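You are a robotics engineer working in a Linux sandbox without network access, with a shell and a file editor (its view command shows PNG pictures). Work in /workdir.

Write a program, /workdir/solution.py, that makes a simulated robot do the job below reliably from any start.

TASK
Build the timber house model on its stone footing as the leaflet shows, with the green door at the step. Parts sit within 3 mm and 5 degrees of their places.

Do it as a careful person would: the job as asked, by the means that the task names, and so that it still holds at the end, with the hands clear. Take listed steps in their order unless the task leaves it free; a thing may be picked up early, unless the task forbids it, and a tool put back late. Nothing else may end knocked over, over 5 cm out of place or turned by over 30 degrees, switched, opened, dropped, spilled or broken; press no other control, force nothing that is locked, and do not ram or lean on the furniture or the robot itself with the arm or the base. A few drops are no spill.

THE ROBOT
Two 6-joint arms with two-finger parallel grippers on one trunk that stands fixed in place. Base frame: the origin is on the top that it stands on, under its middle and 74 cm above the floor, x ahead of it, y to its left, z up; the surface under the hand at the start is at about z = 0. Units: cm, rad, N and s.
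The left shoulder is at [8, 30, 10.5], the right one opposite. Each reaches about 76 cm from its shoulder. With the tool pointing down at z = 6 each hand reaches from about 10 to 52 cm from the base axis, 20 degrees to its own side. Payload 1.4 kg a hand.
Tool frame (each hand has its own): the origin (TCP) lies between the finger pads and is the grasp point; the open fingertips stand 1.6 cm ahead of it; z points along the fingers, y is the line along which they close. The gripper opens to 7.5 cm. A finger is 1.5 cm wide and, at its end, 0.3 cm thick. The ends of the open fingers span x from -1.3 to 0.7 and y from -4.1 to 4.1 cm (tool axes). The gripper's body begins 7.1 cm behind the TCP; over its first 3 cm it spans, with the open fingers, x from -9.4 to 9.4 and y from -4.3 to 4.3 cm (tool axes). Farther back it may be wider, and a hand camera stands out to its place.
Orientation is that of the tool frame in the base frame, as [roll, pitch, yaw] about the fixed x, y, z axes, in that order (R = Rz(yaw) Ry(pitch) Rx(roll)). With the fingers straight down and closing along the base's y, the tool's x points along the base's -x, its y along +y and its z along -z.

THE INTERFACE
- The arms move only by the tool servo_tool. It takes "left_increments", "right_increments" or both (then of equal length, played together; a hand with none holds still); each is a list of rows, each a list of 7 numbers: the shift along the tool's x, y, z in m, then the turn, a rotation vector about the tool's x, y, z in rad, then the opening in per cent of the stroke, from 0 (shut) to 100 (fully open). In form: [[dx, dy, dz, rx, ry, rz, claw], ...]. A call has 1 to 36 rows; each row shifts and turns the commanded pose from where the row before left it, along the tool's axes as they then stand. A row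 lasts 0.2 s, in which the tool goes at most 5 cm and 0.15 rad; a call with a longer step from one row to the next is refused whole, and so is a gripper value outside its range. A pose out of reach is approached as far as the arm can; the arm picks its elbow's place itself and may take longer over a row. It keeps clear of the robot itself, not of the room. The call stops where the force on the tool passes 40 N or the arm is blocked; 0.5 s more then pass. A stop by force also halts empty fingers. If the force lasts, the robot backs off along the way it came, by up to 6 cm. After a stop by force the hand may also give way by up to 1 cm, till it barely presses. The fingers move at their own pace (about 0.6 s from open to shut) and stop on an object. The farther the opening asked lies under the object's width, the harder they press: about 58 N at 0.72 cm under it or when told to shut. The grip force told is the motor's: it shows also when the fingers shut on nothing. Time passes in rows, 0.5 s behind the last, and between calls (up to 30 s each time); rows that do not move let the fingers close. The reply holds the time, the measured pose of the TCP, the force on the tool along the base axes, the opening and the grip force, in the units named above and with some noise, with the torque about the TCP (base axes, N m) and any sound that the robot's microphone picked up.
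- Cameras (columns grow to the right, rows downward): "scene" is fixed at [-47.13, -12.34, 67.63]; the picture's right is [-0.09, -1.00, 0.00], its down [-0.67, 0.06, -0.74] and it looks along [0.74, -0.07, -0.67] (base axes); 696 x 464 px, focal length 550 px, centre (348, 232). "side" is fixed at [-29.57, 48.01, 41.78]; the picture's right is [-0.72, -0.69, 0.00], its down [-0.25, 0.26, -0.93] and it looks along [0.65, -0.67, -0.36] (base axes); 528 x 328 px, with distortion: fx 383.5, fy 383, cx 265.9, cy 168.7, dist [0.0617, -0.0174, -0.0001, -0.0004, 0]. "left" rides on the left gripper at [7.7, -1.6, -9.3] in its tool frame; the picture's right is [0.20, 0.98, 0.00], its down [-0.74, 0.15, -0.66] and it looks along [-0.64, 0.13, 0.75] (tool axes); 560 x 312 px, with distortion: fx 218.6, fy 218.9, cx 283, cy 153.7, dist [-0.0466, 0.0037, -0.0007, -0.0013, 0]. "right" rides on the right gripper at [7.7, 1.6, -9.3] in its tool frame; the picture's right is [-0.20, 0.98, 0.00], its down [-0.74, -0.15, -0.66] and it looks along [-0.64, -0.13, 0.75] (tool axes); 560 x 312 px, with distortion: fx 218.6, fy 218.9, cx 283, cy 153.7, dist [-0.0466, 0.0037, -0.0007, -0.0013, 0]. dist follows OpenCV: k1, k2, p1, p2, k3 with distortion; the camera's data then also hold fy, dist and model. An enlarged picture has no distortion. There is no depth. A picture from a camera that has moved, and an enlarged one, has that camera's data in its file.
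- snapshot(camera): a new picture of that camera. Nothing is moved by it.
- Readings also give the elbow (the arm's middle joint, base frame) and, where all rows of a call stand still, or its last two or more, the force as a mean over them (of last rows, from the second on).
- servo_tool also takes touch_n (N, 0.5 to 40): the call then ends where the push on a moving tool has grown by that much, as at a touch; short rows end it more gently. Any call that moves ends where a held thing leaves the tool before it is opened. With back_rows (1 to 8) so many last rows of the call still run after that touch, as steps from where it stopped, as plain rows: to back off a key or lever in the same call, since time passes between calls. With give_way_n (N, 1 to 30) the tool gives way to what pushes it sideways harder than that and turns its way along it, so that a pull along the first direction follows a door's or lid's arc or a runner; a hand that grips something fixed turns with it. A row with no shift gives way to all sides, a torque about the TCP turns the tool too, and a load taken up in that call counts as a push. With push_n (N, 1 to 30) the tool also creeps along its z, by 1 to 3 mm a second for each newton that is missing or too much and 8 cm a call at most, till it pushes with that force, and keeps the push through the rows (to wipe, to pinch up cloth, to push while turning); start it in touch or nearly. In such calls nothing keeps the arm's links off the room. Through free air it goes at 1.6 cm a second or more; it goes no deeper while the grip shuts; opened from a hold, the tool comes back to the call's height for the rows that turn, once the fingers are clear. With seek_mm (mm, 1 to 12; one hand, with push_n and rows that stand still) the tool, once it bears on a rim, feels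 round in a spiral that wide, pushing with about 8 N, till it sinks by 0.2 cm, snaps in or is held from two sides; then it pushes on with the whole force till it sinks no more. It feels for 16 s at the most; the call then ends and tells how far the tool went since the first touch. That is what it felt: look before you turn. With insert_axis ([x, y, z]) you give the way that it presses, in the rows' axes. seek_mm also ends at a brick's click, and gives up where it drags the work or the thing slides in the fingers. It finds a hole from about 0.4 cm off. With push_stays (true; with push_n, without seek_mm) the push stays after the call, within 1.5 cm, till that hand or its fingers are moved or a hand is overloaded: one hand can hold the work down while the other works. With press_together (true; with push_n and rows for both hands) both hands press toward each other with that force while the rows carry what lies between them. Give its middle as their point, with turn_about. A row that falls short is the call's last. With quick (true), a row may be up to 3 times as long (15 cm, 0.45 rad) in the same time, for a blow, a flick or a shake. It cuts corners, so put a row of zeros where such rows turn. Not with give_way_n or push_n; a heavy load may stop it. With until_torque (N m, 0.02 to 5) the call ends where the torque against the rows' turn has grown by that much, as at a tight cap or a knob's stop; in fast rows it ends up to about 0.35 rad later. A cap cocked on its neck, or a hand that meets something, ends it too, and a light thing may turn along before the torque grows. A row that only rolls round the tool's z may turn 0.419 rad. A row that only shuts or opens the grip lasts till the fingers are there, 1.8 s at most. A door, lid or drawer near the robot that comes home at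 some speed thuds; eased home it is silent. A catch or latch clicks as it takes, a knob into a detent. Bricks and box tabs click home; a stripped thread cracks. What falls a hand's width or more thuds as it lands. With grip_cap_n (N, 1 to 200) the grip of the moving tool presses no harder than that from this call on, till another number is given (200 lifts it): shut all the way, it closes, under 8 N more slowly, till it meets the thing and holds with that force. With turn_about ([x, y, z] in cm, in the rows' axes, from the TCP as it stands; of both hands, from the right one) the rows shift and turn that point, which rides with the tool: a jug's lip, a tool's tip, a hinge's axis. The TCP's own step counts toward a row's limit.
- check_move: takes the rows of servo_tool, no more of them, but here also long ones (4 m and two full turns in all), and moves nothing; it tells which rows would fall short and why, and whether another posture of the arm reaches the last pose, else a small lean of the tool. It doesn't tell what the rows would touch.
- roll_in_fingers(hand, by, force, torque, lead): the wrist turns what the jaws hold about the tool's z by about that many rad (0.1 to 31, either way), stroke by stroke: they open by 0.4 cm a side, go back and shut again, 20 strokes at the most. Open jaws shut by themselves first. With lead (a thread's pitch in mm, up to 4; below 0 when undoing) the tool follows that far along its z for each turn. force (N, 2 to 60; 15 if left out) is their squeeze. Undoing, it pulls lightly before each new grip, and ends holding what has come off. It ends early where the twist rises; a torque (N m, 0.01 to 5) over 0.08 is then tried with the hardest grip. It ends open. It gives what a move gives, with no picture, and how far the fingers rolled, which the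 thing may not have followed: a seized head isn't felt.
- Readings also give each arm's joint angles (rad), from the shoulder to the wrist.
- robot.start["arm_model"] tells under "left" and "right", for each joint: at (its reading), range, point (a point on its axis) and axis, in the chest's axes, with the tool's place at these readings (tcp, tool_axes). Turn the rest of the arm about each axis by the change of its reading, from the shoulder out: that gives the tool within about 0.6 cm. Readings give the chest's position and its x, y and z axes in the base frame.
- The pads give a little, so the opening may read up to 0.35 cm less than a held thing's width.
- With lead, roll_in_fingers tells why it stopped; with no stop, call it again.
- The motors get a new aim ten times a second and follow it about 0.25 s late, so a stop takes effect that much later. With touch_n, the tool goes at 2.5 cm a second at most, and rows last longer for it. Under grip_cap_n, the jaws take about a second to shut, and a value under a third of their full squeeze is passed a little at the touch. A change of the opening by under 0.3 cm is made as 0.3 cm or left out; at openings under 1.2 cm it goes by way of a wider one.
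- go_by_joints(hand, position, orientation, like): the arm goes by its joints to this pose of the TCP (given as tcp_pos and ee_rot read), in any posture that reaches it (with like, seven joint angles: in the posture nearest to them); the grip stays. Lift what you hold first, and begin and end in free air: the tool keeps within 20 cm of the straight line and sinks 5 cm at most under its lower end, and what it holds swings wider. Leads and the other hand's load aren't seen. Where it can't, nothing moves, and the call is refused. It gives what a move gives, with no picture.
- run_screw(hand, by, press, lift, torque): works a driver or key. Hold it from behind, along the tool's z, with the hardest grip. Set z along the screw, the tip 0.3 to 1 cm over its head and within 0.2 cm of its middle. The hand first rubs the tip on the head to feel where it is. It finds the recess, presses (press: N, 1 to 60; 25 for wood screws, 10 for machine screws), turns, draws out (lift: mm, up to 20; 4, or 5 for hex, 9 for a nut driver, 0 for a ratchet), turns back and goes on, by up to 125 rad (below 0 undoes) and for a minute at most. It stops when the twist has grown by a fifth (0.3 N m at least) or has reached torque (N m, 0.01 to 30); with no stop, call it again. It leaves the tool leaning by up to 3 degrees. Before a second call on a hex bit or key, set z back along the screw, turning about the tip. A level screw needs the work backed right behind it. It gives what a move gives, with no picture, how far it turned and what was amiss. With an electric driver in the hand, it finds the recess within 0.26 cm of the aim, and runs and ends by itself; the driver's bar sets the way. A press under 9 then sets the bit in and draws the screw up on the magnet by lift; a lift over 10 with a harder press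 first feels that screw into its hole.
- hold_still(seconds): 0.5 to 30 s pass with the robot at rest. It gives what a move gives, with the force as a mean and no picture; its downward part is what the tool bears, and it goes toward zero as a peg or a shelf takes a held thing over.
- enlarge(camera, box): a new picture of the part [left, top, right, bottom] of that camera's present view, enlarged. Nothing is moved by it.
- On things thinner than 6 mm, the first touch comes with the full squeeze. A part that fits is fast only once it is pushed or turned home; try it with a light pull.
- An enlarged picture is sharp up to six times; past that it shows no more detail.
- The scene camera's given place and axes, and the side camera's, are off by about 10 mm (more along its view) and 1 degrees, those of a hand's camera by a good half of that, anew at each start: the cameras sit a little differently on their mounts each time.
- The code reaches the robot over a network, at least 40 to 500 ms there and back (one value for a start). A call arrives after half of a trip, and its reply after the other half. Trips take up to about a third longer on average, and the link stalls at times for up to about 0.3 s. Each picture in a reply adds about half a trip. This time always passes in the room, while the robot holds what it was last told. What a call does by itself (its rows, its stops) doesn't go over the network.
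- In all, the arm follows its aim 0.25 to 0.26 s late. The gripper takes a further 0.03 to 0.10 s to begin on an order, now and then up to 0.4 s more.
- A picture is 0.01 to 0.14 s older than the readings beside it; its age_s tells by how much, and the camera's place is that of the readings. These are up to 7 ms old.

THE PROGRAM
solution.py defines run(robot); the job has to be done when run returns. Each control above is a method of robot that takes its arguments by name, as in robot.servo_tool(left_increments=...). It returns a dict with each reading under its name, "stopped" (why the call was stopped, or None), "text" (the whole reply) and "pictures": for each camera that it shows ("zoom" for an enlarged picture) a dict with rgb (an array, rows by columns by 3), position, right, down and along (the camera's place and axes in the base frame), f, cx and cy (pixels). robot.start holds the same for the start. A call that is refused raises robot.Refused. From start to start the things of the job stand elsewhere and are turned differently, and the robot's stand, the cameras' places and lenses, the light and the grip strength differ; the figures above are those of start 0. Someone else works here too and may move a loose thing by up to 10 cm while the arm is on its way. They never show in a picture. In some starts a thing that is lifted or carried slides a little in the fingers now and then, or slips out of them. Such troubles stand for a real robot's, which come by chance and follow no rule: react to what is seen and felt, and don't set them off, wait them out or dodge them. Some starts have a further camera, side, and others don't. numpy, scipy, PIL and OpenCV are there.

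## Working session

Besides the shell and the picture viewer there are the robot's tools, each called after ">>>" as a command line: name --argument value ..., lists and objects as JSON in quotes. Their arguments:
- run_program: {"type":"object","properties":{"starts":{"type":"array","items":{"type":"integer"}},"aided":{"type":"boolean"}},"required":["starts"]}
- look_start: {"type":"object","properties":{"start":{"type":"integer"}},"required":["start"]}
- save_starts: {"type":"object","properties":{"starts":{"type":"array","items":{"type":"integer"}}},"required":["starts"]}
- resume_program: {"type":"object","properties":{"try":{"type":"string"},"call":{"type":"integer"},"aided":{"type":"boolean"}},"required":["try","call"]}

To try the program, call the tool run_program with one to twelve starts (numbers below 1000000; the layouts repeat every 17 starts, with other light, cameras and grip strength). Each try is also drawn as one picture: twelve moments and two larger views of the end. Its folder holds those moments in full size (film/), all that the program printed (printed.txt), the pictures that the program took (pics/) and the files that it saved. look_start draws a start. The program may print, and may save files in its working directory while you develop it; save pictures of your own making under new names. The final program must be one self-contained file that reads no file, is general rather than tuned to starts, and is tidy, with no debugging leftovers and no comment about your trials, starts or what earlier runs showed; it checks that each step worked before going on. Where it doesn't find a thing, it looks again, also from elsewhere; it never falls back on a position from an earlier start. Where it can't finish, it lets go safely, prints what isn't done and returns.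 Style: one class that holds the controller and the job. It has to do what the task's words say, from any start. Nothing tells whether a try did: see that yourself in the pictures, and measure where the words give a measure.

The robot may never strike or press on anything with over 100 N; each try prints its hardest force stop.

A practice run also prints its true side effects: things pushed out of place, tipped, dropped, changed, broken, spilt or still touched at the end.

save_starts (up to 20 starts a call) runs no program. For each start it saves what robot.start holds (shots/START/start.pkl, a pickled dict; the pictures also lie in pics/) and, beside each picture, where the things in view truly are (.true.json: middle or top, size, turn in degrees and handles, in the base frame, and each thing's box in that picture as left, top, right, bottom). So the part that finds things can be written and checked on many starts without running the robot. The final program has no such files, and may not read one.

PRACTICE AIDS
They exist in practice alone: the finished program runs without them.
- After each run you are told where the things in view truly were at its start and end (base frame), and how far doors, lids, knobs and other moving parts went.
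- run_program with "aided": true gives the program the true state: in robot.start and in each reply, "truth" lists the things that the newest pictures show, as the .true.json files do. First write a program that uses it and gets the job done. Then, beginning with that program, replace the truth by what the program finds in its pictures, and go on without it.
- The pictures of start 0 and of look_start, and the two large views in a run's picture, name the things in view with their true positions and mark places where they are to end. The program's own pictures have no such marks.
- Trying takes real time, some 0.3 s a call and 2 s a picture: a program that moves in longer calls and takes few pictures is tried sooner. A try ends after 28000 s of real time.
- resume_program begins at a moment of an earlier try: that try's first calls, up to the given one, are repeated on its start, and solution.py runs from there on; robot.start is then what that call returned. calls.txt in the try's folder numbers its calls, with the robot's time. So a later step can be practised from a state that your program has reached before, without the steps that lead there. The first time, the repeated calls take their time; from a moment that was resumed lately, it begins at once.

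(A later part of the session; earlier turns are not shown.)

```bash
cd /workdir; cat src/f_plan.py
```

```text
    # ------------------------------------------------------------ choosing grasps

    def rise(self, thing, pose, tools, ways):
        """How far out along their ways from these tool poses the fingers are clear of the thing at this pose."""
        tips = (tools @ [*TIP, 1])[..., :3]
        return np.maximum((ways @ apply(pose, thing.shape.corners).T).max(-1) - (tips * ways).sum(-1) + HOVER, 3.5)

    def grasps(self, thing):
        """The ways to hold a thing; where it is held, that one as it truly is."""
        poses = PARTS[thing.kind].grasps.copy()
        for arm in self.arms:
            if arm.held is thing:
                poses[arm.grasp] = inv(thing.local)
        return poses

    def ease(self, arm, thing, pose, slant=0, fitting=False):
        """For each grasp, how easily the arm comes straight to the thing at this pose; -inf where it can't.

        Fitting, the thing comes down with the hand into its place on the house.
        """
        part, tools = PARTS[thing.kind], pose @ self.grasps(thing)
        worth, level = np.full(len(tools), -np.inf), np.abs(tools[:, 2, 1])
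        suits = part.firm | (not fitting) | ((np.arange(len(tools)) == arm.grasp) & (arm.held is thing))
        usable = np.flatnonzero((level < 0.95) & (tools[:, 2, 2] < 0.1) & suits)
        usable = usable[joint_room(inverse(inv(self.shoulder(arm)) @ tools[usable])) > -0.1]
        if not len(usable):
            return worth
        tools = tools[usable]
        ways = UP if fitting else way_out(tools, slant)
        top = np.maximum(self.rise(thing, pose, tools, ways), fitting * (part.passes + HOVER))
        heights = np.linspace(0, 1, 4)[:, None] * top
        heights[1] = part.enters + 0.4 if fitting else 1.5
        angles = self.solve(arm, along(ways, heights) @ tools)
        lean = np.linalg.norm((self.shoulder(arm) @ forward(angles) - tools)[..., :3, :3], axis=(2, 3)) / np.sqrt(2)
        room = joint_room(self.readings_for(arm, angles)).min(0)
        reached = (room > 0.02) & (lean[:2].max(0) < 0.02) & (lean[3] < 0.35)
        scene = self.scene([thing]) + [(thing.shape, pose)]
        clear = np.zeros(len(tools))
        for width in set(part.widths[usable[reached]]):
            some = reached & (part.widths[usable] == width)
            clear[some] = self.clearance(arm, angles[:, some].reshape(-1, 6), min(width + LEEWAY, STROKE), scene,
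                                         alone=True).reshape(4, -1).min(0)
        clear[(clear > 0.05) & ~part.firm[usable]] += 0.2  # makeshift grips are meant to graze
        reach = np.linalg.norm(tools[:, :2, 3] - arm.shoulder[:2, 3], axis=1)
        merit = (np.interp(clear, [0.05, 0.3, 0.9], [-12, 0.6, 1.8]) + np.interp(room, [0.02, 0.035, 0.2], [-5, 0.2, 1])
                 - 3 * lean[3] - 1.5 * tools[:, 2, 2] - 0.01 * reach - 2 * level[usable] - slant)
        for earlier in [tool for mover, tool in self.attempts if mover is arm]:
            off = inv(earlier) @ tools
            merit -= 3 * np.exp(-(np.linalg.norm(off[:, :3, 3], axis=1) / 5) ** 2 - (angle_of(off) / 0.45) ** 2)
        worth[usable] = np.where(clear > 0.05, merit, -np.inf)
        return worth - part.drawbacks

    def eases(self, thing, pose, **options):
        return np.array([self.ease(arm, thing, pose, **options) for arm in self.arms])

    def slants(self, thing):
        return SLANTS[:1] if thing.parent else SLANTS

    def picks(self, thing):
        """The same for taking the thing from where it is; in a hand, it has its grasp."""
        if not any(held is thing for held in self.held()):
            return np.max([self.eases(thing, self.pose(thing), slant=slant) for slant in self.slants(thing)], axis=0)
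        indices = np.arange(len(PARTS[thing.kind].grasps))
        return np.where([(indices == arm.grasp) & (arm.held is thing) for arm in self.arms], 0, -np.inf)

    def make_plan(self, thing, worths, parent=None, goal=None):
        """The best of the worths by arm and grasp, to bring the thing to the goal in the parent's frame."""
        arm, index = np.unravel_index(worths.argmax(), worths.shape)
        return Record(thing=thing, arm=self.arms[arm], index=index, grasp=self.grasps(thing)[index], taker=None,
                      width=PARTS[thing.kind].widths[index], parent=parent, goal=goal, worth=worths.max())

    def free_spots(self, thing, pick, count):
        """Poses for a thing on the free table, near an arm that can pick it: upright, or lying flat as it does now."""
        shape = thing.shape
        lying = resting(shape, laid_flat(shape, self.pose(thing)))
        rests = [np.eye(4), lying] if apply(lying, shape.corners)[:, 2].max() < 2.5 else [np.eye(4)]
        x, y, yaw = self.random.uniform([0, -50, 0], [55, 50, 2 * np.pi], (60 * count, 3)).T
        spots = shift(x, y) @ turn(2, yaw) @ np.resize(rests, (len(x), 4, 4))
        grid = [np.linspace(low, high, 2 + int((high - low) / 3)) for low, high in zip(shape.low, shape.high)]
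        points = apply(spots, np.array(list(itertools.product(*grid))))
        inside = (points[..., :2] @ self.bounds[:, :2].T + self.bounds[:, 2] < -OVERHANG).all((1, 2))
        shoulders = [arm.shoulder[:2, 3] for arm, worths in zip(self.arms, pick) if np.isfinite(worths).any()]
        near = (np.abs(cdist(np.c_[x, y], shoulders) - 33) < 13).any(1)
        spots, points = spots[inside & near], points[inside & near]
        to_mast = np.linalg.norm(points[..., :2], axis=-1).min(1) - 8
        room = np.minimum(distance(self.scene([thing]), points).min(1), to_mast)
        best = np.argsort(-np.minimum(room, 5) + 1.5 * self.random.random(len(room)))[:count]
        return spots[best[room[best] > 2]]

    def stopovers(self, thing, pick, fit, count):
        """Plans to set the thing down where it can be taken anew, once or twice over."""
        spots = [*self.free_spots(thing, pick, count), *thing.spots]
        if not spots:
            return []
        stops = np.array([self.eases(thing, spot) for spot in spots])
        if thing.kind.endswith("wall"):  # a wall stands badly by itself
            stops -= DETOUR / 2
        onward = (stops + fit).max((1, 2))
        further = np.array([((stops + stop).max((1, 2)) + onward).max() for stop in stops]) - DETOUR
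        return [self.make_plan(thing, pick + stop + rest - DETOUR, None, spot)
                for spot, stop, rest in zip(spots, stops, np.maximum(onward, further))]

    def handovers(self, thing, pick, fit, count):
        """Plans to pass the thing to the other hand, which may in turn pass it back."""
        part, grasps = PARTS[thing.kind], self.grasps(thing)
        rankings = [*pick, *fit, *[np.where(part.firm, 0, -np.inf)] * 2]
        some = np.unique([np.argsort(3 * self.random.random(len(grasps)) - worth)[:count] for worth in rankings])
        hands = np.array([self.hand_balls(self.arms[0], min(width + LEEWAY, STROKE)) for width in part.widths[some]])
        centres, radii = apply(grasps[some], hands[..., :3]), hands[0, :, 3]
        apart = np.array([((cdist(hand, centres.reshape(-1, 3)) - radii[:, None]).min(0).reshape(len(some), -1)
                           - radii).min(1) for hand in centres])
        room = (distance([(thing.shape, np.eye(4))], centres) - radii).min(1)
        diverging = grasps[some, :3, 2] @ grasps[some, :3, 2].T < 0.6
        passing = np.where((apart > 0.4) & diverging & (room > 0.25) & part.firm[some],
                           2 * np.minimum(apart, 1.5) - DETOUR, -np.inf)
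        value = fit[:, some]
        value = np.maximum(value, (passing + value[::-1, None]).max(2))
        worths = pick[:, some, None] + passing + value[::-1, None]
        plans = []
        for flat in np.argsort(self.random.random(worths.size) - worths.ravel())[:count // 2]:
            side, gives, takes = np.unravel_index(flat, worths.shape)
            if np.isfinite(worths[side, gives, takes]) and sum(np.isfinite(plan.worth) for plan in plans) < 4:
                chosen = np.full((2, *pick.shape), -np.inf)
                chosen[0, side, some[gives]] = chosen[1, 1 - side, some[takes]] = worths[side, gives, takes]
                plan, taker = (self.make_plan(thing, worth) for worth in chosen)
                merit, plan.goal = self.meeting(plan, taker)
                plan.taker, plan.worth = taker, plan.worth + merit
                plans.append(plan)
        return plans

    def meeting(self, giver, taker):
        """(merit, pose) of a place in the air where two arms hold a thing at once; best low over the bare table."""
        thing, scene = giver.thing, self.scene([giver.thing])
        poses = self.shoulder(giver.arm) @ forward(self.postures(giver.arm, 8000)) @ inv(giver.grasp)
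        poses = poses[(poses @ taker.grasp)[:, 2, 2] < 0.1]
        angles = [inverse(inv(self.shoulder(plan.arm)) @ poses @ plan.grasp @ shift(z=[[0], [-8]]))
                  for plan in (giver, taker)]
        room = joint_room(np.array(angles)).min((0, 1))
        best = np.argsort(0.004 * poses[:, 2, 3] - np.minimum(room, 0.2))[:60]
        best = best[room[best] > 0.08]
        if not len(best):
            return -np.inf, None
        points = apply(poses[best], thing.shape.skin[::2])
        clear = np.minimum(distance(scene, points), points[..., 2]).min(1)
        bodies = []
        for plan, own in zip((giver, taker), angles):
            around = self.clearance(plan.arm, own[:, best].reshape(-1, 6), STROKE, scene, alone=True)
            clear = np.minimum(clear, around.reshape(2, -1).min(0))
            centres, radii = self.balls(plan.arm, own[0, best], 0)
            bodies.append(centres)
        gaps = np.linalg.norm(bodies[0][:, :, None] - bodies[1][:, None], axis=-1) - radii - radii[:, None]
        clear = np.minimum(clear, np.minimum(gaps[:, -17:].min((1, 2)), gaps[:, :, -17:].min((1, 2))) - 2)
        below = distance(scene, points * [1, 1, 0]).min(1)
        merit = (np.where(clear > 1.5, 0.4 * np.minimum(clear, 4.5), -np.inf) + 5 * np.minimum(room[best], 0.2)
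                 + 0.15 * np.minimum(below, 6) - 0.04 * poses[best, 2, 3])
        return merit.max(), poses[best[merit.argmax()]]

    def sacrifices(self, things, picks, places):
        """For each of like things, what it costs to do without it at these later places."""
        if len(things) < 2:
            return [0]
        goals = self.pose(self.things[0]) @ np.reshape(places, (-1, 1, 4, 4)) @ PARTS[things[0].kind].turns
        fits = [np.max([self.eases(things[0], goal, fitting=True) for goal in turned], axis=0) for turned in goals]
        worths = np.array([[max((pick + fit).max(), INDIRECT) for fit in fits] for pick in picks])
        rests = [np.delete(worths, k, axis=0) for k in range(len(things))]
        totals = np.array([rest[linear_sum_assignment(rest, maximize=True)].sum() for rest in rests])
        return totals.max() - totals

    def choose(self, things, place, *later):
        """The next move that brings one of the things to its place, or to where it gets another grasp."""
        footing, kind = self.things[0], things[0].kind
        goals = place @ PARTS[kind].turns
        picks = [self.picks(thing) for thing in things]
        picks = [pick - cost for pick, cost in zip(picks, self.sacrifices(things, picks, later))]
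        fits = [[self.eases(thing, self.pose(footing) @ goal, fitting=True) for goal in goals] for thing in things]
        plans = [self.make_plan(thing, pick + fit, footing, goal)
                 for thing, pick, own in zip(things, picks, fits) for fit, goal in zip(own, goals)]
        for detours, count, enough in ((None, 0, 0), (self.stopovers, 30, -3), (self.handovers, 20, -6),
                                       (self.stopovers, 100, -9), (self.handovers, 40, -np.inf)):
            for thing, pick, own in zip(things, picks, fits):
                if detours and np.isfinite(pick).any():
                    plans += detours(thing, pick, np.max(own, axis=0), count)
            best = max(plans, key=lambda plan: plan.worth)
            if best.worth > enough:
                best.thing.spots = [] if best.parent or best.taker else [best.goal]
                return best
        for thing in things:
            thing.sure = False
        raise RuntimeError(f"no grasp brings the {kind} to its place")
```

```bash
cd /workdir; cat src/g_job.py
```

```text
    # ------------------------------------------------------------ handling

    def see(self, views, may_slide=True):
        """Fit what is known to the views. Things that do not show as they should are left out, and noted."""
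        if not views:
            return
        held = self.held()
        for thing in held:
            self.doubt(thing, 0.3 * IN_HAND)
        before = self.belief()
        self.fit(views)
        astray = [thing for thing in self.all_but(held) if thing.match < 0.32 - 2.5 / max(thing.shown, 1)]
        loose = [thing for thing in held if may_slide and thing.shown > 5 and thing.match < 0.7]
        if astray or loose:
            print('   doubt', [(t.kind, round(float(t.shown)), round(float(t.match), 2)) for t in astray + loose])  # DEBUG
            supports = [thing.shown * (thing.match - 0.45) for thing in loose]
            self.restore(before)
            self.fit(views, self.all_but(astray + loose))
            for thing, support in zip(loose, supports):
                self.follow(thing, views, support)
        for post in self.of_kind("post"):
            if post.shown > 8 and post.match > 0.6 and self.read_grooves(post, views):
                print('   TURNED', post.grooves)  # DEBUG
                astray.append(post)
        latest = max(thing.step or 0 for thing in self.things)
        for thing in astray:
            built_in = thing.step is not None and thing.step < latest - 4
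            thing.sure = built_in or hasattr(thing.parent, "shoulder")

    def follow(self, thing, views, support):
        """Fit a held part to the views, as having slid in the fingers where that has clearly more support."""
        arm, before = thing.parent, self.belief()
        down = -unit(self.pose(arm)[2, :3] * [1, 0, 1])
        guesses = [(thing.kind, shift(*TIP) @ turn(1, angle * DEG) @ shift(*(way * down - TIP)) @ thing.local)
                   for way in (-0.8, 0, 0.8, 1.6, 2.4) for angle in (-26, -13, 0, 13, 26)]
        outcomes = self.try_out(thing, guesses, views, SLID, arm)
        print('   follow', round(support, 1), outcomes and (round(outcomes[0][0], 1), to_twist(thing.local @ inv(guesses[7][1])).round(2)))  # DEBUG
        if not outcomes or outcomes[0][0] < support + 3 + 0.05 * thing.shown:
            self.restore(before)
            self.fit(views, [thing])

    def pick(self, plan):
        arm, thing, pose = plan.arm, plan.thing, self.pose(plan.thing)
        if self.held():
            way = -(pose @ plan.grasp)[:3, 2]
        else:
            slant = max(self.slants(thing), key=lambda slant: self.ease(arm, thing, pose, slant)[plan.index])
            way = way_out(pose @ plan.grasp, slant)
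        rise = self.rise(thing, pose, pose @ plan.grasp, way)

        def target(height):
            return along(way, height) @ self.pose(thing) @ plan.grasp

        def check(views):
            self.see(views)
            print('   hover', round(thing.shown, 1), round(thing.match, 2))  # DEBUG
            if not thing.sure or (thing.shown > 4 and thing.match < 0.3 - 0.1 * self.troubles):
                thing.sure = False
                raise RuntimeError(f"the {thing.kind} is not where it was")

        if not self.held():
            delivery = self.pose(plan.parent) @ plan.goal @ plan.grasp
            self.make_way(arm, self.solve(arm, np.array([target(rise), delivery])))
            for member in [thing] + [other for other in self.things if other is thing.parent]:
                self.doubt(member, 0.3 * member.spread)
        self.set_gap(arm, plan.width + LEEWAY)
        self.travel(arm, *self.solve(arm, target([rise, 0])))
        arm.way = way
        check([self.overview(camera) for camera in (arm, *self.fixed)])
        for _ in range(2):
            check(self.close_ups(self.outline(thing), [arm]))
            self.steer(arm, target(rise - 1.2), TIP + [[0, 0, 0], [3, 0, 0]], 0.15)
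        thing.sure = False
        self.slide(arm, target(0))
        self.set_gap(arm, 0, grip_cap_n=GRIP_FORCE)
        print('   picked', round((self.pose(arm) - target(0))[:3, 3] @ way, 2), arm.stance.gap, way)  # DEBUG
        if abs(arm.stance.gap + 0.05 - plan.width) > 0.25:
            self.set_gap(arm, max(plan.width, arm.stance.gap) + LEEWAY)
            raise RuntimeError(f"the {thing.kind} is not gripped")
        self.take_hold(plan)
        giver = self.other(arm)
        if giver.held:
            giver.way = -self.pose(giver)[:3, 2]
            self.let_go(giver)
        else:
            self.withdraw(arm, rise)
        self.see(self.close_ups(self.outline(thing), [arm, *self.fixed], 2.5))
        self.withdraw(arm)

    def take_hold(self, plan):
        """The pads have squared and centred the part."""
        arm, thing = plan.arm, plan.thing
        local = shift(*-TIP) @ inv(self.pose(arm)) @ self.pose(thing)
        normal = local[:3, :3] @ PARTS[thing.kind].normals[plan.index]
        skew = np.cross(normal * np.sign(normal[1]), [0, 1, 0])
        local = from_twist(np.r_[0, 0, 0, skew]) @ local
        local[1, 3] -= (local @ plan.grasp @ [*TIP, 1])[1]
        self.attach(thing, arm, shift(*TIP) @ local, IN_HAND + np.r_[0, 0, 0, 0.5 * np.abs(skew)])
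        arm.held, arm.grasp, thing.sure, thing.step, thing.stray = thing, plan.index, True, None, False

    def let_go(self, arm):
        thing, arm.held = arm.held, None
        self.set_gap(arm, arm.stance.gap + LEEWAY)
        self.withdraw(arm, self.rise(thing, self.pose(thing), self.pose(arm), arm.way))

    def hand_over(self, plan):
        arm, thing = plan.arm, plan.thing
        angles = self.solve(arm, plan.goal @ inv(thing.local))
        self.make_way(arm, angles)
        self.travel(arm, angles)
        self.pick(plan.taker)

    def misfit(self, plan):
        """How far the corners of the part's foot are aside from their places and above them, and how it is turned."""
        foot, pose, goal = self.foot(plan.thing), self.pose(plan.thing), self.pose(plan.parent) @ plan.goal
        offsets = apply(pose, foot) - apply(goal, foot)
        return Record(aside=np.linalg.norm(offsets[:, :2], axis=1).max(), above=offsets[:, 2].mean(),
                      turned=angle_of(inv(goal) @ pose))

    def foot(self, thing):
        return block(*0.8 * thing.shape.high[:2], 0, 0)[::2]

    def place(self, plan):
        arm, thing, part = plan.arm, plan.thing, PARTS[plan.thing.kind]
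        passes, enters = (part.passes, part.enters) if plan.parent else (1, 0)

        def target(height):
            return shift(z=height) @ self.pose(plan.parent) @ plan.goal @ inv(thing.local)

        def points(height):
            skin = apply(self.pose(plan.parent) @ plan.goal, thing.shape.skin)
            skin = skin[skin[:, 2] < skin[:, 2].min() + 5]
            return np.vstack([skin + [0, 0, height], skin * [1, 1, 0] + [0, 0, skin[:, 2].min() + enters - 1]])

        def check():
            above = self.misfit(plan).above
            self.see(self.close_ups(points(above), self.cameras.values(), 1.5), above > enters - 0.5)
            misfit, slide = self.misfit(plan), shift(*-TIP) @ thing.local @ plan.grasp @ shift(*TIP)
            print('   misfit', np.round([misfit.aside, misfit.above, misfit.turned / DEG], 2), round(thing.shown, 1), round(thing.match, 2), arm.force)  # DEBUG
            if misfit.above > enters - 0.5:
                if not self.things[0].sure:
                    raise RuntimeError("the footing is not where it was")
                if thing.match < 0.25:
                    raise RuntimeError(f"the {thing.kind} is not seen in the hand")
                if np.linalg.norm(slide[:3, 3]) > 0.7 or angle_of(slide) > 6 * DEG:
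                    raise RuntimeError(f"the {thing.kind} has slid in the fingers")
            return misfit

        def line_up(height):
            for attempt in range(5):
                self.steer(arm, target(height), apply(thing.local, self.foot(thing)), 0.08 if plan.parent else 0.2)
                misfit = check()
                if misfit.aside < (0.11 + 0.02 * attempt if plan.parent else 0.6) + misfit.turned:
                    return
            raise RuntimeError(f"the {thing.kind} does not line up")

        def sink(height):
            self.slide(arm, target(height))
            misfit = check()
            stuck = misfit.above > height + 0.45 or misfit.turned > 5 * DEG
            if stuck and (misfit.above > enters - 0.5 or self.troubles < 2):
                raise RuntimeError(f"the {thing.kind} does not go in")
            return misfit

        self.make_way(arm, self.solve(arm, target(np.array([0, passes + HOVER]))))
        self.travel(arm, *self.solve(arm, target(np.array([passes + HOVER, 0]))))
        arm.sinks = np.arange(0, passes + HOVER + 2, 2.5)
        self.face(self.other(arm), points(enters + 0.4), [self.eye(arm)], [thing], 35)
        arm.sinks = [0]
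        for member in self.family(self.things[0]):
            self.doubt(member, 0.1 * member.spread)
        self.see([self.overview(camera) for camera in self.arms])
        check()
        if passes > enters + 1:
            line_up(passes + 0.5)
        if passes <= enters + 1 or sink(enters + 0.4).aside > 0.1:
            line_up(enters + 0.4)
        for height in (enters - 0.9, enters - 2.2):
            if height > 0.05:
                sink(max(height, 0.25))
        sink(-0.1)
        self.release(plan)

    def release(self, plan):
        arm, thing = plan.arm, plan.thing
        pose = self.pose(thing)
        thing.spots = []
        if plan.parent:
            self.attach(thing, plan.parent, shift(z=max(self.misfit(plan).above, 0) / 2) @ plan.goal, SET_DOWN)
        else:
            self.attach(thing, None, shift(*(pose - plan.goal)[:2, 3]) @ plan.goal, ON_TABLE)
        self.let_go(arm)
        self.see(self.close_ups(self.outline(thing), self.cameras.values()))
        thing.sure = thing.sure and thing.match > 0.45
        print('   released', to_twist(inv(plan.goal) @ thing.local).round(2), round(thing.shown, 1), round(thing.match, 2))  # DEBUG

    # ------------------------------------------------------------ the job

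    def undone(self):
        """The steps whose part does not sit in its place. A part that was seen to sit there gets more leeway."""
        steps = []
        for step, (kind, place) in enumerate(STEPS):
            for thing in self.of_kind(kind):
                off = shift(*-thing.shape.middle) @ inv(self.pose(self.things[0]) @ place @ PARTS[kind].turns)
                off = off @ self.pose(thing) @ shift(*thing.shape.middle)
                error = np.maximum(np.linalg.norm(off[:, :3, 3], axis=1) / 0.25, angle_of(off) / (4.2 * DEG)).min()
                if thing.parent is self.things[0] and error < (2 if thing.step == step else 1):
                    thing.step = step
                    break
                if thing.step == step:
                    thing.step = None
            else:
                steps.append((kind, place))
        return steps

    def advance(self):
        """Make the next move. Returns whether one was left to make."""
        self.review()
        steps = self.undone()
        if not steps:
            return False
        things = [thing for thing in self.of_kind(steps[0][0]) if thing.step is None]
        things = self.held() or [thing for thing in things if thing.stray and self.troubles < 3] or things
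        plan = self.choose(things, *[place for kind, place in steps if kind == things[0].kind])
        print('PLAN', len(steps), plan.thing.kind, 'place' if plan.arm.held else 'pick', plan.arm.name, round(plan.worth, 1), self.pose(plan.thing)[:3, 3].round(1), 'direct' if plan.parent else plan.goal[:3, 3].round(0), 'HANDOVER' if plan.taker else '')  # DEBUG
        target = self.pose(plan.parent) @ plan.goal if plan.arm.held else self.pose(plan.thing)
        self.attempts.append((plan.arm, target @ plan.grasp))
        if not plan.arm.held:
            self.pick(plan)
        elif plan.taker:
            self.hand_over(plan)
        else:
            self.place(plan)
        self.attempts.pop()
        if len(self.undone()) < len(steps):
            self.attempts = []
        return True

    def recover(self):
        """After a trouble: note what has slipped out of the fingers, and get the hands clear."""
        self.take_readings(self.robot.hold_still(seconds=1))
        self.headroom = -np.inf
        for stance in self.stances:
            self.remove(stance)
        for arm in self.arms:
            arm.sinks = [0]
            if arm.held:
                thing = arm.held
                thing.sure = arm.stance.gap > EMPTY
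                if not thing.sure:
                    self.attach(thing, None, self.pose(thing), FALLING)
                    arm.held = None
        for arm in self.arms:
            self.withdraw(arm)
        if self.troubles % 4 == 0:
            for arm in self.arms:
                self.try_travel(arm, PARKED)

    def build(self):
        for arm in self.arms:
            self.unfold(arm)
        for _ in range(100):
            try:
                if self.troubles:
                    self.recover()
                if not self.surveyed:
                    self.survey()
                elif not self.advance():
                    break
                self.troubles = 0
            except self.mishaps as trouble:
                print('TROUBLE', trouble)  # DEBUG
                self.troubles += 1
                if self.troubles > 9:
                    raise

    def set_down(self):
        """Put what a hand still holds on a free spot; failing that, lower it till it touches."""
        for thing in self.held():
            arm = thing.parent
            with contextlib.suppress(*self.mishaps):
                pick = self.picks(thing)
                plans = [self.make_plan(thing, pick + self.eases(thing, spot), None, spot)
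                         for spot in self.free_spots(thing, pick, 100)]
                self.place(max(plans, key=lambda plan: plan.worth))
            if arm.held:
                arm.way = UP
                with contextlib.suppress(*self.mishaps):
                    self.slide(arm, shift(z=-self.outline(thing)[:, 2].min()) @ self.pose(arm))
                self.attach(thing, None, self.pose(thing), ON_TABLE)
                self.let_go(arm)

    def work(self):
        try:
            self.build()
        except self.mishaps as trouble:
            print("Stopped:", trouble)
            for remedy in (self.recover, self.set_down):
                with contextlib.suppress(*self.mishaps):
                    remedy()
        for arm in self.arms:
            with contextlib.suppress(*self.mishaps):
                self.make_way(arm, self.angles(arm))
        left = [kind for kind, _ in self.undone()]
        print("Not in place: " + ", ".join(left) if left else "The house is built.")
```

```bash
cd /workdir; cat /tmp/c1.py /tmp/c2.py /tmp/r1.py /tmp/g1.py; grep -n "STAND_BALLS\|standing_balls\|def balls\|LINK_BALLS" src/*.py
```

```text
from dev import *
import re,collections
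D=pickle.load(open('runs/033_start1/checks.pkl','rb'))
b=HouseBuilder(Record(Refused=KeyError,start=start_of(1)))
for a in b.arms: a.errors=a.errors*0
print(collections.Counter((re.search(r'\(row \d+: ([^;]*)',t) or [0,t[:30]])[1] for _,_,_,t,_ in D))
def parts(arm,q,gap):
    c,r=b.balls(arm,q,gap); nf=2*len(FINGER_BALLS); nh=len(r)-15
    groups={'finger':slice(0,nf),'lens':slice(nf,nf+1),'hand':slice(nf+1,nh),'wrist':slice(nh,nh+3),'fore':slice(nh+3,nh+9)}
    return c,r,groups
S_=[]
for name,aims,claw,t,_ in D:
    if t.startswith('REFUSED'): continue
    m=re.search(r'\(row (\d+): ([^;]*); short by ([\d.]+) cm and ([\d.]+)',t); arm=b.cameras[name]
    k=int(m[1])-1 if m else 36
    S_.append((name,aims,claw,k,m and m[2],m and float(m[3])))
pickle.dump(S_,open('/tmp/c1.pkl','wb'))
arm=b.arms[0]; c,r=b.balls(arm,PARKED,3); print(len(r),2*len(FINGER_BALLS),len(HAND_BALLS),[len(x) for x in LINK_BALLS])
for t in [d[3] for d in D[:12]]: print(t[:250])
from dev import *
import collections
D=pickle.load(open('/tmp/c1.pkl','rb'))
b=HouseBuilder(Record(Refused=KeyError,start=start_of(1))); b.bounds=b.bounds-[0,0,100]
for a in b.arms:
    a.errors=a.errors*0; a.aim=PARKED; a.stance=Record(read=PARKED,torque=np.zeros(6),gap=0,lag=np.zeros(6))
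def self_room(arm,q,gap):
    c,r=b.balls(arm,q,gap); names=np.array(['finger']*76+['lens']+['hand']*23+['wrist']*3+['fore']*6+['upper']*6+['base']*2)
    o=b.standing_balls(b.other(arm)); own=np.c_[c,r]
    T={'mast':STAND_BALLS[:-16],'feet':STAND_BALLS[-16:],'ownbase':own[-2:],'ownupper':own[-8:-2],'obase':o[-2:],'oarm':o[:-2]}
    res=[]
    for k,B in T.items():
        n=102 if k.startswith('own') else 115
        d=(cdist(c[:n],B[:,:3])-B[:,3]).min(1)-r[:n]; res.append((round(d.min(),1),k,names[d.argmin()],c[d.argmin()].round(1)))
    return sorted(res,key=lambda x:x[0])
if __name__=='__main__':
  rows=collections.defaultdict(list); acc=collections.defaultdict(list); mism=[]
  for name,aims,claw,k,why,short in D:
    arm=b.cameras[name]; gap=claw*.075
    if k<36 and k>0 and 'meet' in why:
        q=aims[k]; q0=aims[k-1]; step=np.linalg.norm((forward(q)-forward(q0))[:3,3]); q=q+(q0-q)*min(short/max(step,1e-3),1)*0.8
        res=self_room(arm,q,gap); mine=b.clearance(arm,q[None],gap,[],alone='body' in why)[0]
        rows[(why[-9:],res[0][1],res[0][2])].append(res[0][0])
        if mine>0.05: mism.append((why[-9:],round(mine,1),res[0],res[1][:3]))
    if k>0:
        res=self_room(arm,aims[k-1],gap); acc[(res[0][1],res[0][2])].append(res[0][0])
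  for k,v in sorted(rows.items()):
    a=acc[k[1:]]; print(k,len(v),np.percentile(v,[5,25,50,75,95,100]),'accepted',len(a),np.percentile(a,[0,5,25]) if a else '')
  print(len(mism),collections.Counter((m[0],m[2][1],m[2][2]) for m in mism))
import sys; sys.path.insert(0,'/tmp')
from g1 import *
class Done(Exception): pass
def trial(run,call,verbose=True):
    b=state(run,call); b.robot=Record(Refused=KeyError); b.review=lambda:None
    b.allowed=lambda arm,c:True
    def play(arm,aims,**k):
        arm.aim=np.array(aims[-1]); arm.stance=Record(read=arm.aim,torque=gravity_torques(arm.aim),gap=arm.claw*.075 if not arm.held else arm.stance.gap,lag=np.zeros(6))
    b.play=play; route=b.route
    def r(arm,goal):
        t0=time.time(); c=route(arm,goal); ends=np.array([b.angles(arm),goal])
        print('  route',arm.name,'FAIL' if c is None else len(c),'room',b.room_to_move(arm,ends),'jroom',joint_room(ends),ends.round(2).tolist() if c is None else '','%.1fs'%(time.time()-t0))
        if c is None: b.failed=(arm,goal); raise Done
        return c
    b.route=r
    def stop(*a,**k): raise Done
    b.overview=stop; b.face=stop
    try: b.advance()
    except Done: pass
    del b.route
    return b
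if __name__=='__main__':
  for run,call in (('032_start110',280),('032_start119',209),('032_start119',308),('032_start102',226),('032_start116',348),('031_start85',249)):
    print('==',run,call); trial(run,call)
from dev import *
SHARED = {**SHAPES, **{k: getattr(S,k) for k in ('ON_TABLE', 'IN_SLOT', 'IN_HAND', 'SLID', 'SET_DOWN', 'FALLING', 'ASKEW')}}
def state(run,call):
    class U(pickle.Unpickler):
        def persistent_load(p,k): return SHARED[k]
    b=HouseBuilder.__new__(HouseBuilder); vars(b).update(U(open(f'/workdir/runs/{run}/st_{call}.pkl','rb')).load()); b.expect_upright=False; return b
if __name__=='__main__':
  for run,call in (('027_start10',281),('027_start5',495),('027_start7',848)):
    b=state(run,call); t=[t for t in b.of_kind('end wall') if t.spread is not S.IN_SLOT][0]
    print(run,b.pose(t)[:3].round(2).tolist(),t.parent and t.parent.kind,t.stray)
    pk=b.picks(t); print(' picks',np.isfinite(pk).sum(1),pk.max())
    sc=b.scene; b.scene=lambda without=(),seen_from=np.eye(4): []
    pk=b.picks(t); print(' picks alone',np.isfinite(pk).sum(1),pk.max()); del b.scene
    print(' near',[(o.kind,round(float(distance([(o.shape,b.pose(o))],b.outline(t)).min()),1)) for o in b.all_but([t]) if distance([(o.shape,b.pose(o))],b.outline(t)).min()<6])
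src/a_math.py:127:LINK_BALLS = (
src/a_math.py:141:STAND_BALLS = np.array([(0, 0, 2, 5), (0, 0, 8, 4), (-13, 0, 65, 7.5)]  # the mast and the arms' feet
src/c_filter.py:195:    def balls(self, arm, angles, gap):
src/c_filter.py:199:        groups += [(links[..., k, :, :], np.array(LINK_BALLS[k])) for k in range(4, -1, -1)]
src/c_filter.py:203:    def standing_balls(self, arm):
src/c_filter.py:212:            balls = np.vstack([STAND_BALLS] + [self.standing_balls(arm) for arm in self.arms])
src/d_move.py:83:        fixed = [STAND_BALLS, self.standing_balls(other)[-2:] + [0, 0, 0, 3]]
src/d_move.py:85:            fixed += [self.standing_balls(other)[3::2] + [0, 0, -sink, 1.5 + self.shyness] for sink in other.sinks]
src/e_find.py:56:        view = self.make_view(arm, arm.lens, self.standing_balls(arm)[:-15])
src/e_find.py:61:        balls = np.vstack([STAND_BALLS, self.standing_balls(self.other(arm))])
```

```bash
cd /workdir; cat src/c_filter.py
```

```text
# ---------------------------------------------------------------- the builder

# Spreads of a pose: x, y, z in cm, then turns about these axes.
ON_TABLE = np.array([0.5, 0.5, 0.002, 1e-4, 1e-4, 0.1])
IN_SLOT = np.array([0.4, 0.03, 0.01, 0.01, 0.001, 0.008])
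IN_HAND = np.array([0.15, 0.03, 0.15, 0.012, 0.03, 0.012])
SLID = np.array([0.35, 0.04, 0.35, 0.015, 0.09, 0.015])
SET_DOWN = np.array([0.1, 0.1, 0.1, 0.015, 0.015, 0.02])
ASKEW = np.array([0.3, 0.3, 0.3, 0.07, 0.07, 0.07])
FALLING = np.array([5, 5, 2, 1, 1, 1])
NOWHERE = shift(z=-500)
STOCK = {"footing": 1, "roof": 1, "plate": 2, "ridge beam": 1, "leaflet": 1, "end wall": 2, "window wall": 1,
         "door wall": 1, "gable": 2, "post": 4, "chimney": 1}
SURE = 8  # support from the edges that leaves no doubt of a find


class HouseBuilder:
    def __init__(self, robot):
        self.robot = robot
        self.mishaps = (RuntimeError, ValueError, robot.Refused)
        self.random = np.random.default_rng(0)
        self.cov = np.zeros((0, 0))
        self.things = []
        self.troubles = 0  # since the last move that went well
        self.attempts = []  # the arm and the tool's pose of each move that failed since a part was last put in
        self.stances = []  # those of earlier views that are still in use
        self.arms = [self.make_arm("left", 1), self.make_arm("right", -1)]
        self.cameras = {arm.name: arm for arm in self.arms}
        for name in sorted(set(robot.start["pictures"]) & {"scene", "side"}):
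            picture = robot.start["pictures"][name]
            self.cameras[name] = Record(
                name=name, errors=np.zeros(6), at=self.add_states([1, 1, 2, 0.018, 0.018, 0.018]), lens=picture,
                mount=frame([picture[axis] for axis in ("right", "down", "along")], picture["position"]))
        self.fixed = list(self.cameras.values())[2:]
        self.take_readings(robot.start, fresh=True)
        self.headroom = -np.inf  # the hands stay this high while things are sought
        self.shyness = 0  # how much farther than usual an arm keeps from the other
        self.spread = 49  # how far from the footing the parts are sought
        self.expect_upright = True  # on its side, a plate is easily taken for the ridge beam
        self.surveyed = False
        self.unlearned = self.belief()
        self.mark_bounds()

    def make_arm(self, name, side):
        expected, spread = np.concatenate(ARM_ERRORS, axis=1)
        mount = frame([[0.203 * side, 0.979, 0], [-0.739, 0.153 * side, -0.657], [-0.643, 0.134 * side, 0.754]],
                      (7.7, -1.6 * side, -9.3))
        return Record(name=name, side=side, shoulder=shift(6, 30 * side, 10.5), mount=mount, errors=expected,
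                      at=self.add_states(spread), lens=self.robot.start["pictures"][name], claw=100, held=None,
                      grasp=None, stance=None, leads=[], sinks=[0], way=UP)

    # ------------------------------------------------------------ what is known, and how well

    def add_states(self, spread):
        at = slice(len(self.cov), len(self.cov) + len(spread))
        self.cov = block_diag(self.cov, np.diag(np.square(spread)))
        return at

    def add_thing(self, kind, pose=NOWHERE, spread=ON_TABLE):
        thing = Record(kind=kind, shape=SHAPES[kind], at=self.add_states(spread), sure=True, step=None, spots=[],
                       stray=False, grooves=np.zeros(2))
        self.things.append(thing)
        self.attach(thing, None, pose, spread)
        return thing

    def remove(self, item):
        """Strike a thing or a kept stance from the filter."""
        self.things = [t for t in self.things if t is not item]
        self.stances = [s for s in self.stances if s is not item]
        self.cov = np.delete(np.delete(self.cov, item.at, 0), item.at, 1)
        for later in self.things + self.stances:
            if later.at.start > item.at.start:
                later.at = slice(later.at.start - 6, later.at.stop - 6)

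    def keep(self, view):
        """Keep a view for use after its arm has moved on: it gets small errors of its own."""
        view.stance = Record(**vars(view.stance), errors=np.zeros(6), at=self.add_states([0.12] * 3 + [0.003] * 3))
        self.stances.append(view.stance)
        return view

    def discard(self, views):
        for view in views:
            if view.stance:
                self.remove(view.stance)

    def attach(self, thing, parent, pose, spread):
        """From now on the thing goes with the parent: the table (None), another thing or an arm."""
        thing.parent, thing.local, thing.spread = parent, pose, spread
        thing.pivot = shift(*TIP) if hasattr(parent, "shoulder") else shift(*pose[:3, 3])
        self.cov[thing.at, :] = self.cov[:, thing.at] = 0
        self.doubt(thing, spread)

    def doubt(self, thing, spread):
        self.cov[thing.at, thing.at] += np.diag(np.square(spread))

    def belief(self):
        return (self.cov.copy(), [(c, c.errors.copy()) for c in [*self.cameras.values(), *self.stances]],
                [(t, vars(t).copy()) for t in self.things])

    def restore(self, belief):
        self.cov = belief[0].copy()
        for camera, errors in belief[1]:
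            camera.errors = errors.copy()
        for thing, fields in belief[2]:
            vars(thing).update(fields)

    def correct(self, change):
        for camera in [*self.cameras.values(), *self.stances]:
            camera.errors = camera.errors + change[camera.at]
        for thing in self.things:
            thing.local = thing.pivot @ from_twist(change[thing.at]) @ inv(thing.pivot) @ thing.local

    def take_readings(self, reply, fresh=False):
        """Note how the arms stand; fresh, where that is also what they are told to hold."""
        for arm in self.arms:
            pose = shift(*reply[arm.name + "_tcp_pos"])
            pose[:3, :3] = Rotation.from_euler("xyz", reply[arm.name + "_ee_rot"]).as_matrix()
            read = inverse(inv(arm.shoulder) @ pose)
            if fresh is True or fresh is arm:
                arm.aim, arm.command = read, forward(read)
            if arm.stance:
                self.forget(arm, np.abs(read - arm.stance.read).max() / 0.15)
            arm.stance = Record(read=read, torque=gravity_torques(read), gap=reply[arm.name + "_finger_gap"],
                                lag=np.clip(read - arm.aim, -1.3 * FRICTION, 1.3 * FRICTION))
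            arm.force = np.array(reply[arm.name + "_force"])

    def forget(self, arm, amount):
        """The small errors that follow no rule change as the arm moves."""
        rest, kept = np.arange(18, 24), np.exp(-amount)
        arm.errors[rest] *= kept
        rest += arm.at.start
        self.cov[rest, :] *= kept
        self.cov[:, rest] *= kept
        self.cov[rest, rest] += (1 - kept ** 2) * np.square(ARM_ERRORS[3][1])

    def shoulder(self, arm):
        return arm.shoulder @ from_twist(arm.errors[24:30])

    def angles(self, arm, stance=None):
        """The true joint angles."""
        stance = stance or arm.stance
        zero, sag, play, rest = arm.errors[:24].reshape(4, 6)
        return stance.read + zero + sag * stance.torque + play * stance.lag + rest

    def locate(self, item, stance=None):
        """The pose of a thing or an arm's tool, and its twist for each of the filter's numbers."""
        slopes = np.zeros((6, len(self.cov)))
        if item is None:
            return np.eye(4), slopes
        if hasattr(item, "shoulder"):
            stance, shoulder = stance or item.stance, self.shoulder(item)
            links = shoulder @ link_poses(self.angles(item, stance))
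            axes = links[range(6), :3, JOINT_AXES]
            twists = np.vstack([np.cross(links[:, :3, 3], axes).T, axes.T])
            slopes[:, item.at][:, :30] = np.hstack([twists, twists * stance.torque, twists * stance.lag, twists,
                                                    adjoint(shoulder)])
            return links[5] @ TCP, slopes
        pose, slopes = self.locate(item.parent)
        slopes[:, item.at] = adjoint(pose @ item.pivot)
        return pose @ item.local, slopes

    def pose(self, item):
        return self.locate(item)[0]

    def viewpoint(self, camera, stance=None):
        pose, slopes = self.locate(camera if hasattr(camera, "shoulder") else None, stance)
        pose = pose @ camera.mount @ from_twist(camera.errors[-6:])
        slopes[:, camera.at][:, -6:] = adjoint(pose)
        if hasattr(stance, "errors"):
            pose = pose @ from_twist(stance.errors)
            slopes[:, stance.at] = adjoint(pose)
        return pose, slopes

    def vagueness(self, slopes, point):
        """The spread along each axis of a point that moves with these slopes."""
        moves = slopes[:3] + np.cross(slopes[3:].T, point).T
        return np.sqrt(((moves @ self.cov) * moves).sum(1))

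    def held(self):
        return [arm.held for arm in self.arms if arm.held]

    def all_but(self, things):
        return [thing for thing in self.things if not any(thing is other for other in things)]

    def scene(self, without=(), seen_from=np.eye(4)):
        return [(thing.shape, inv(seen_from) @ self.pose(thing)) for thing in self.all_but(without)]

    def hand_balls(self, arm, gap):
        lens = arm.mount @ from_twist(arm.errors[-6:]) @ [0, 0, -1.2, 1]
        finger = FINGER_BALLS + [0, gap / 2, 0, 0]
        return np.vstack([finger, finger * [1, -1, 1, 1], [*lens[:3], 2.1], HAND_BALLS])

    def balls(self, arm, angles, gap):
        """Centres and radii of the balls that make up an arm, fingers first."""
        links = self.shoulder(arm) @ link_poses(angles)
        groups = [(links[..., 5, :, :] @ TCP, self.hand_balls(arm, gap))]
        groups += [(links[..., k, :, :], np.array(LINK_BALLS[k])) for k in range(4, -1, -1)]
        return (np.concatenate([apply(pose, balls[:, :3]) for pose, balls in groups], -2),
                np.concatenate([balls[:, 3] for _, balls in groups]))

    def standing_balls(self, arm):
        return np.column_stack(self.balls(arm, self.angles(arm), arm.stance.gap))

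    # ------------------------------------------------------------ seeing

    def make_view(self, camera, picture, balls=None):
        view = Record(camera=camera, stance=getattr(camera, "stance", None), rgb=picture["rgb"],
                      focal=picture["f"], centre=np.array([picture["cx"], picture["cy"]]) - 0.5)
        if balls is None:
            balls = np.vstack([STAND_BALLS] + [self.standing_balls(arm) for arm in self.arms])
        balls[:, :3] = apply(inv(self.viewpoint(camera)[0]), balls[:, :3])
        view.robot_depth = ball_depths(view, balls)
        return view

    def pixel_slopes(self, view, points, directions, owners):
        """How points (camera frame) of things move in the picture along directions, for each filter number."""
        pose, own = self.viewpoint(view.camera, view.stance)
        push = np.c_[directions, -(directions * points[:, :2]).sum(1) / points[:, 2]] * view.focal / points[:, 2:]
        push = push @ pose[:3, :3].T
        wrench = np.c_[push, np.cross(apply(pose, points), push)]
        slopes = np.zeros((len(points), len(self.cov)))
        for index in set(owners):
            slopes[owners == index] = wrench[owners == index] @ (self.locate(self.things[index])[1] - own)
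        return slopes

    def evidence(self, view, wanted, cov):
        """The edges of the wanted things in a view, at a scale that suits the doubt."""
        pose = self.viewpoint(view.camera, view.stance)[0]
        scene = self.scene(seen_from=pose)
        coarse = 1.0
        while True:
            edges = edge_points(view, scene, wanted, coarse)
            if len(edges.points) < 4:
                return None
            slopes = self.pixel_slopes(view, edges.points, edges.normals, edges.thing) / coarse
            doubt = np.percentile(np.sqrt(((slopes @ cov) * slopes).sum(1)), 90)
            if doubt < 0.4 * REACH or coarse > 1:
                break
            coarse = min(doubt / (0.35 * REACH), 4)
        likeness, places, lit = edge_profiles(view, edges, coarse)
        grounded = (apply(pose, edges.points)[:, 2] < 0.15) & (edges.paints.min(1) < 0)
        noise = 0.35 ** 2 + (0.012 * view.focal / coarse / edges.points[:, 2]) ** 2
        plain = edges.paints[:, 0] != edges.paints[:, 1]
        return Record(slopes=slopes, likeness=likeness, places=places, thing=edges.thing,
                      weights=edges.weights * np.where(grounded, 0.3, 1), noise=noise * np.where(grounded, 4, 1),
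                      telling=lit * np.where(plain, 1, 0.4), coarse=np.full(len(slopes), coarse))

    def fit(self, views, things=None):
        """Fit the things and the cameras to the views.

        Each thing is left with .shown, how much of its edges should show, and .match, the share that does.
        """
        wanted = [k for k, t in enumerate(self.things) if things is None or any(t is w for w in things)]
        for index in wanted:
            self.things[index].shown = self.things[index].match = 0.0
        prior, cov, moved = inv(self.cov), self.cov, np.zeros(len(self.cov))
        for attempt in range(5):
            found = [e for e in (self.evidence(view, wanted, cov) for view in views) if e]
            if not found:
                return
            edges = Record(**{key: np.concatenate([vars(e)[key] for e in found]) for key in vars(found[0])})
            step = self.search(edges, cov)
            rows = np.arange(len(edges.slopes))
            for gate in (2.5, 1.8, 1.3, 1.1, 1.1):
                gate = gate * np.sqrt(edges.noise + 0.88)
                misses = edges.places - (edges.slopes @ step)[:, None]
                scores = edges.likeness * np.exp(-0.5 * (misses / gate[:, None]) ** 2)
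                nearest = scores.argmax(1)
                weights = edges.weights * scores[rows, nearest] / edges.noise
                weights /= 1 + misses[rows, nearest] ** 2 / (4 * edges.noise)
                gained = edges.slopes.T @ (weights[:, None] * edges.slopes)
                step = np.linalg.solve(prior + gained,
                                       edges.slopes.T @ (weights * edges.places[rows, nearest]) - prior @ moved)
            self.correct(step)
            moved += step
            cov = inv(prior + gained / 4)
            if np.abs(edges.slopes @ step).max() < 3 and edges.coarse.max() == 1:
                break
        cov = inv(prior + gained)
        self.cov = (cov + cov.T) / 2
        hits = [np.minimum(2 * (edges.likeness * np.exp(-0.5 * ((misses - aside) / gate[:, None]) ** 2)).max(1), 1)
                for aside in (0, -10, -5, 5, 10)]
        chance = 0.8 * np.mean(hits[1:], axis=0)
        for index in wanted:
            weights = edges.weights * edges.telling * (edges.thing == index)
            thing = self.things[index]
            thing.shown = weights @ (1 - chance)
            thing.match = weights @ (hits[0] - chance) / max(thing.shown, 1e-6)

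    def search(self, edges, cov):
        """A first guess at the correction, where the doubt spans more than a pixel or so."""
        root = np.linalg.cholesky((cov + cov.T) / 2)
        pick = slice(None, None, 1 + len(edges.slopes) // 500)
        modes, weights = edges.slopes[pick] @ root, edges.weights[pick] * pick.step
        power, ways = np.linalg.eigh(modes.T @ (weights[:, None] * modes))
        ways = ways[:, power > 15][:, -14:]
        if not ways.size:
            return np.zeros(len(cov))
        return root @ ways @ best_shifts(modes @ ways, edges.likeness[pick], weights, self.random)
```

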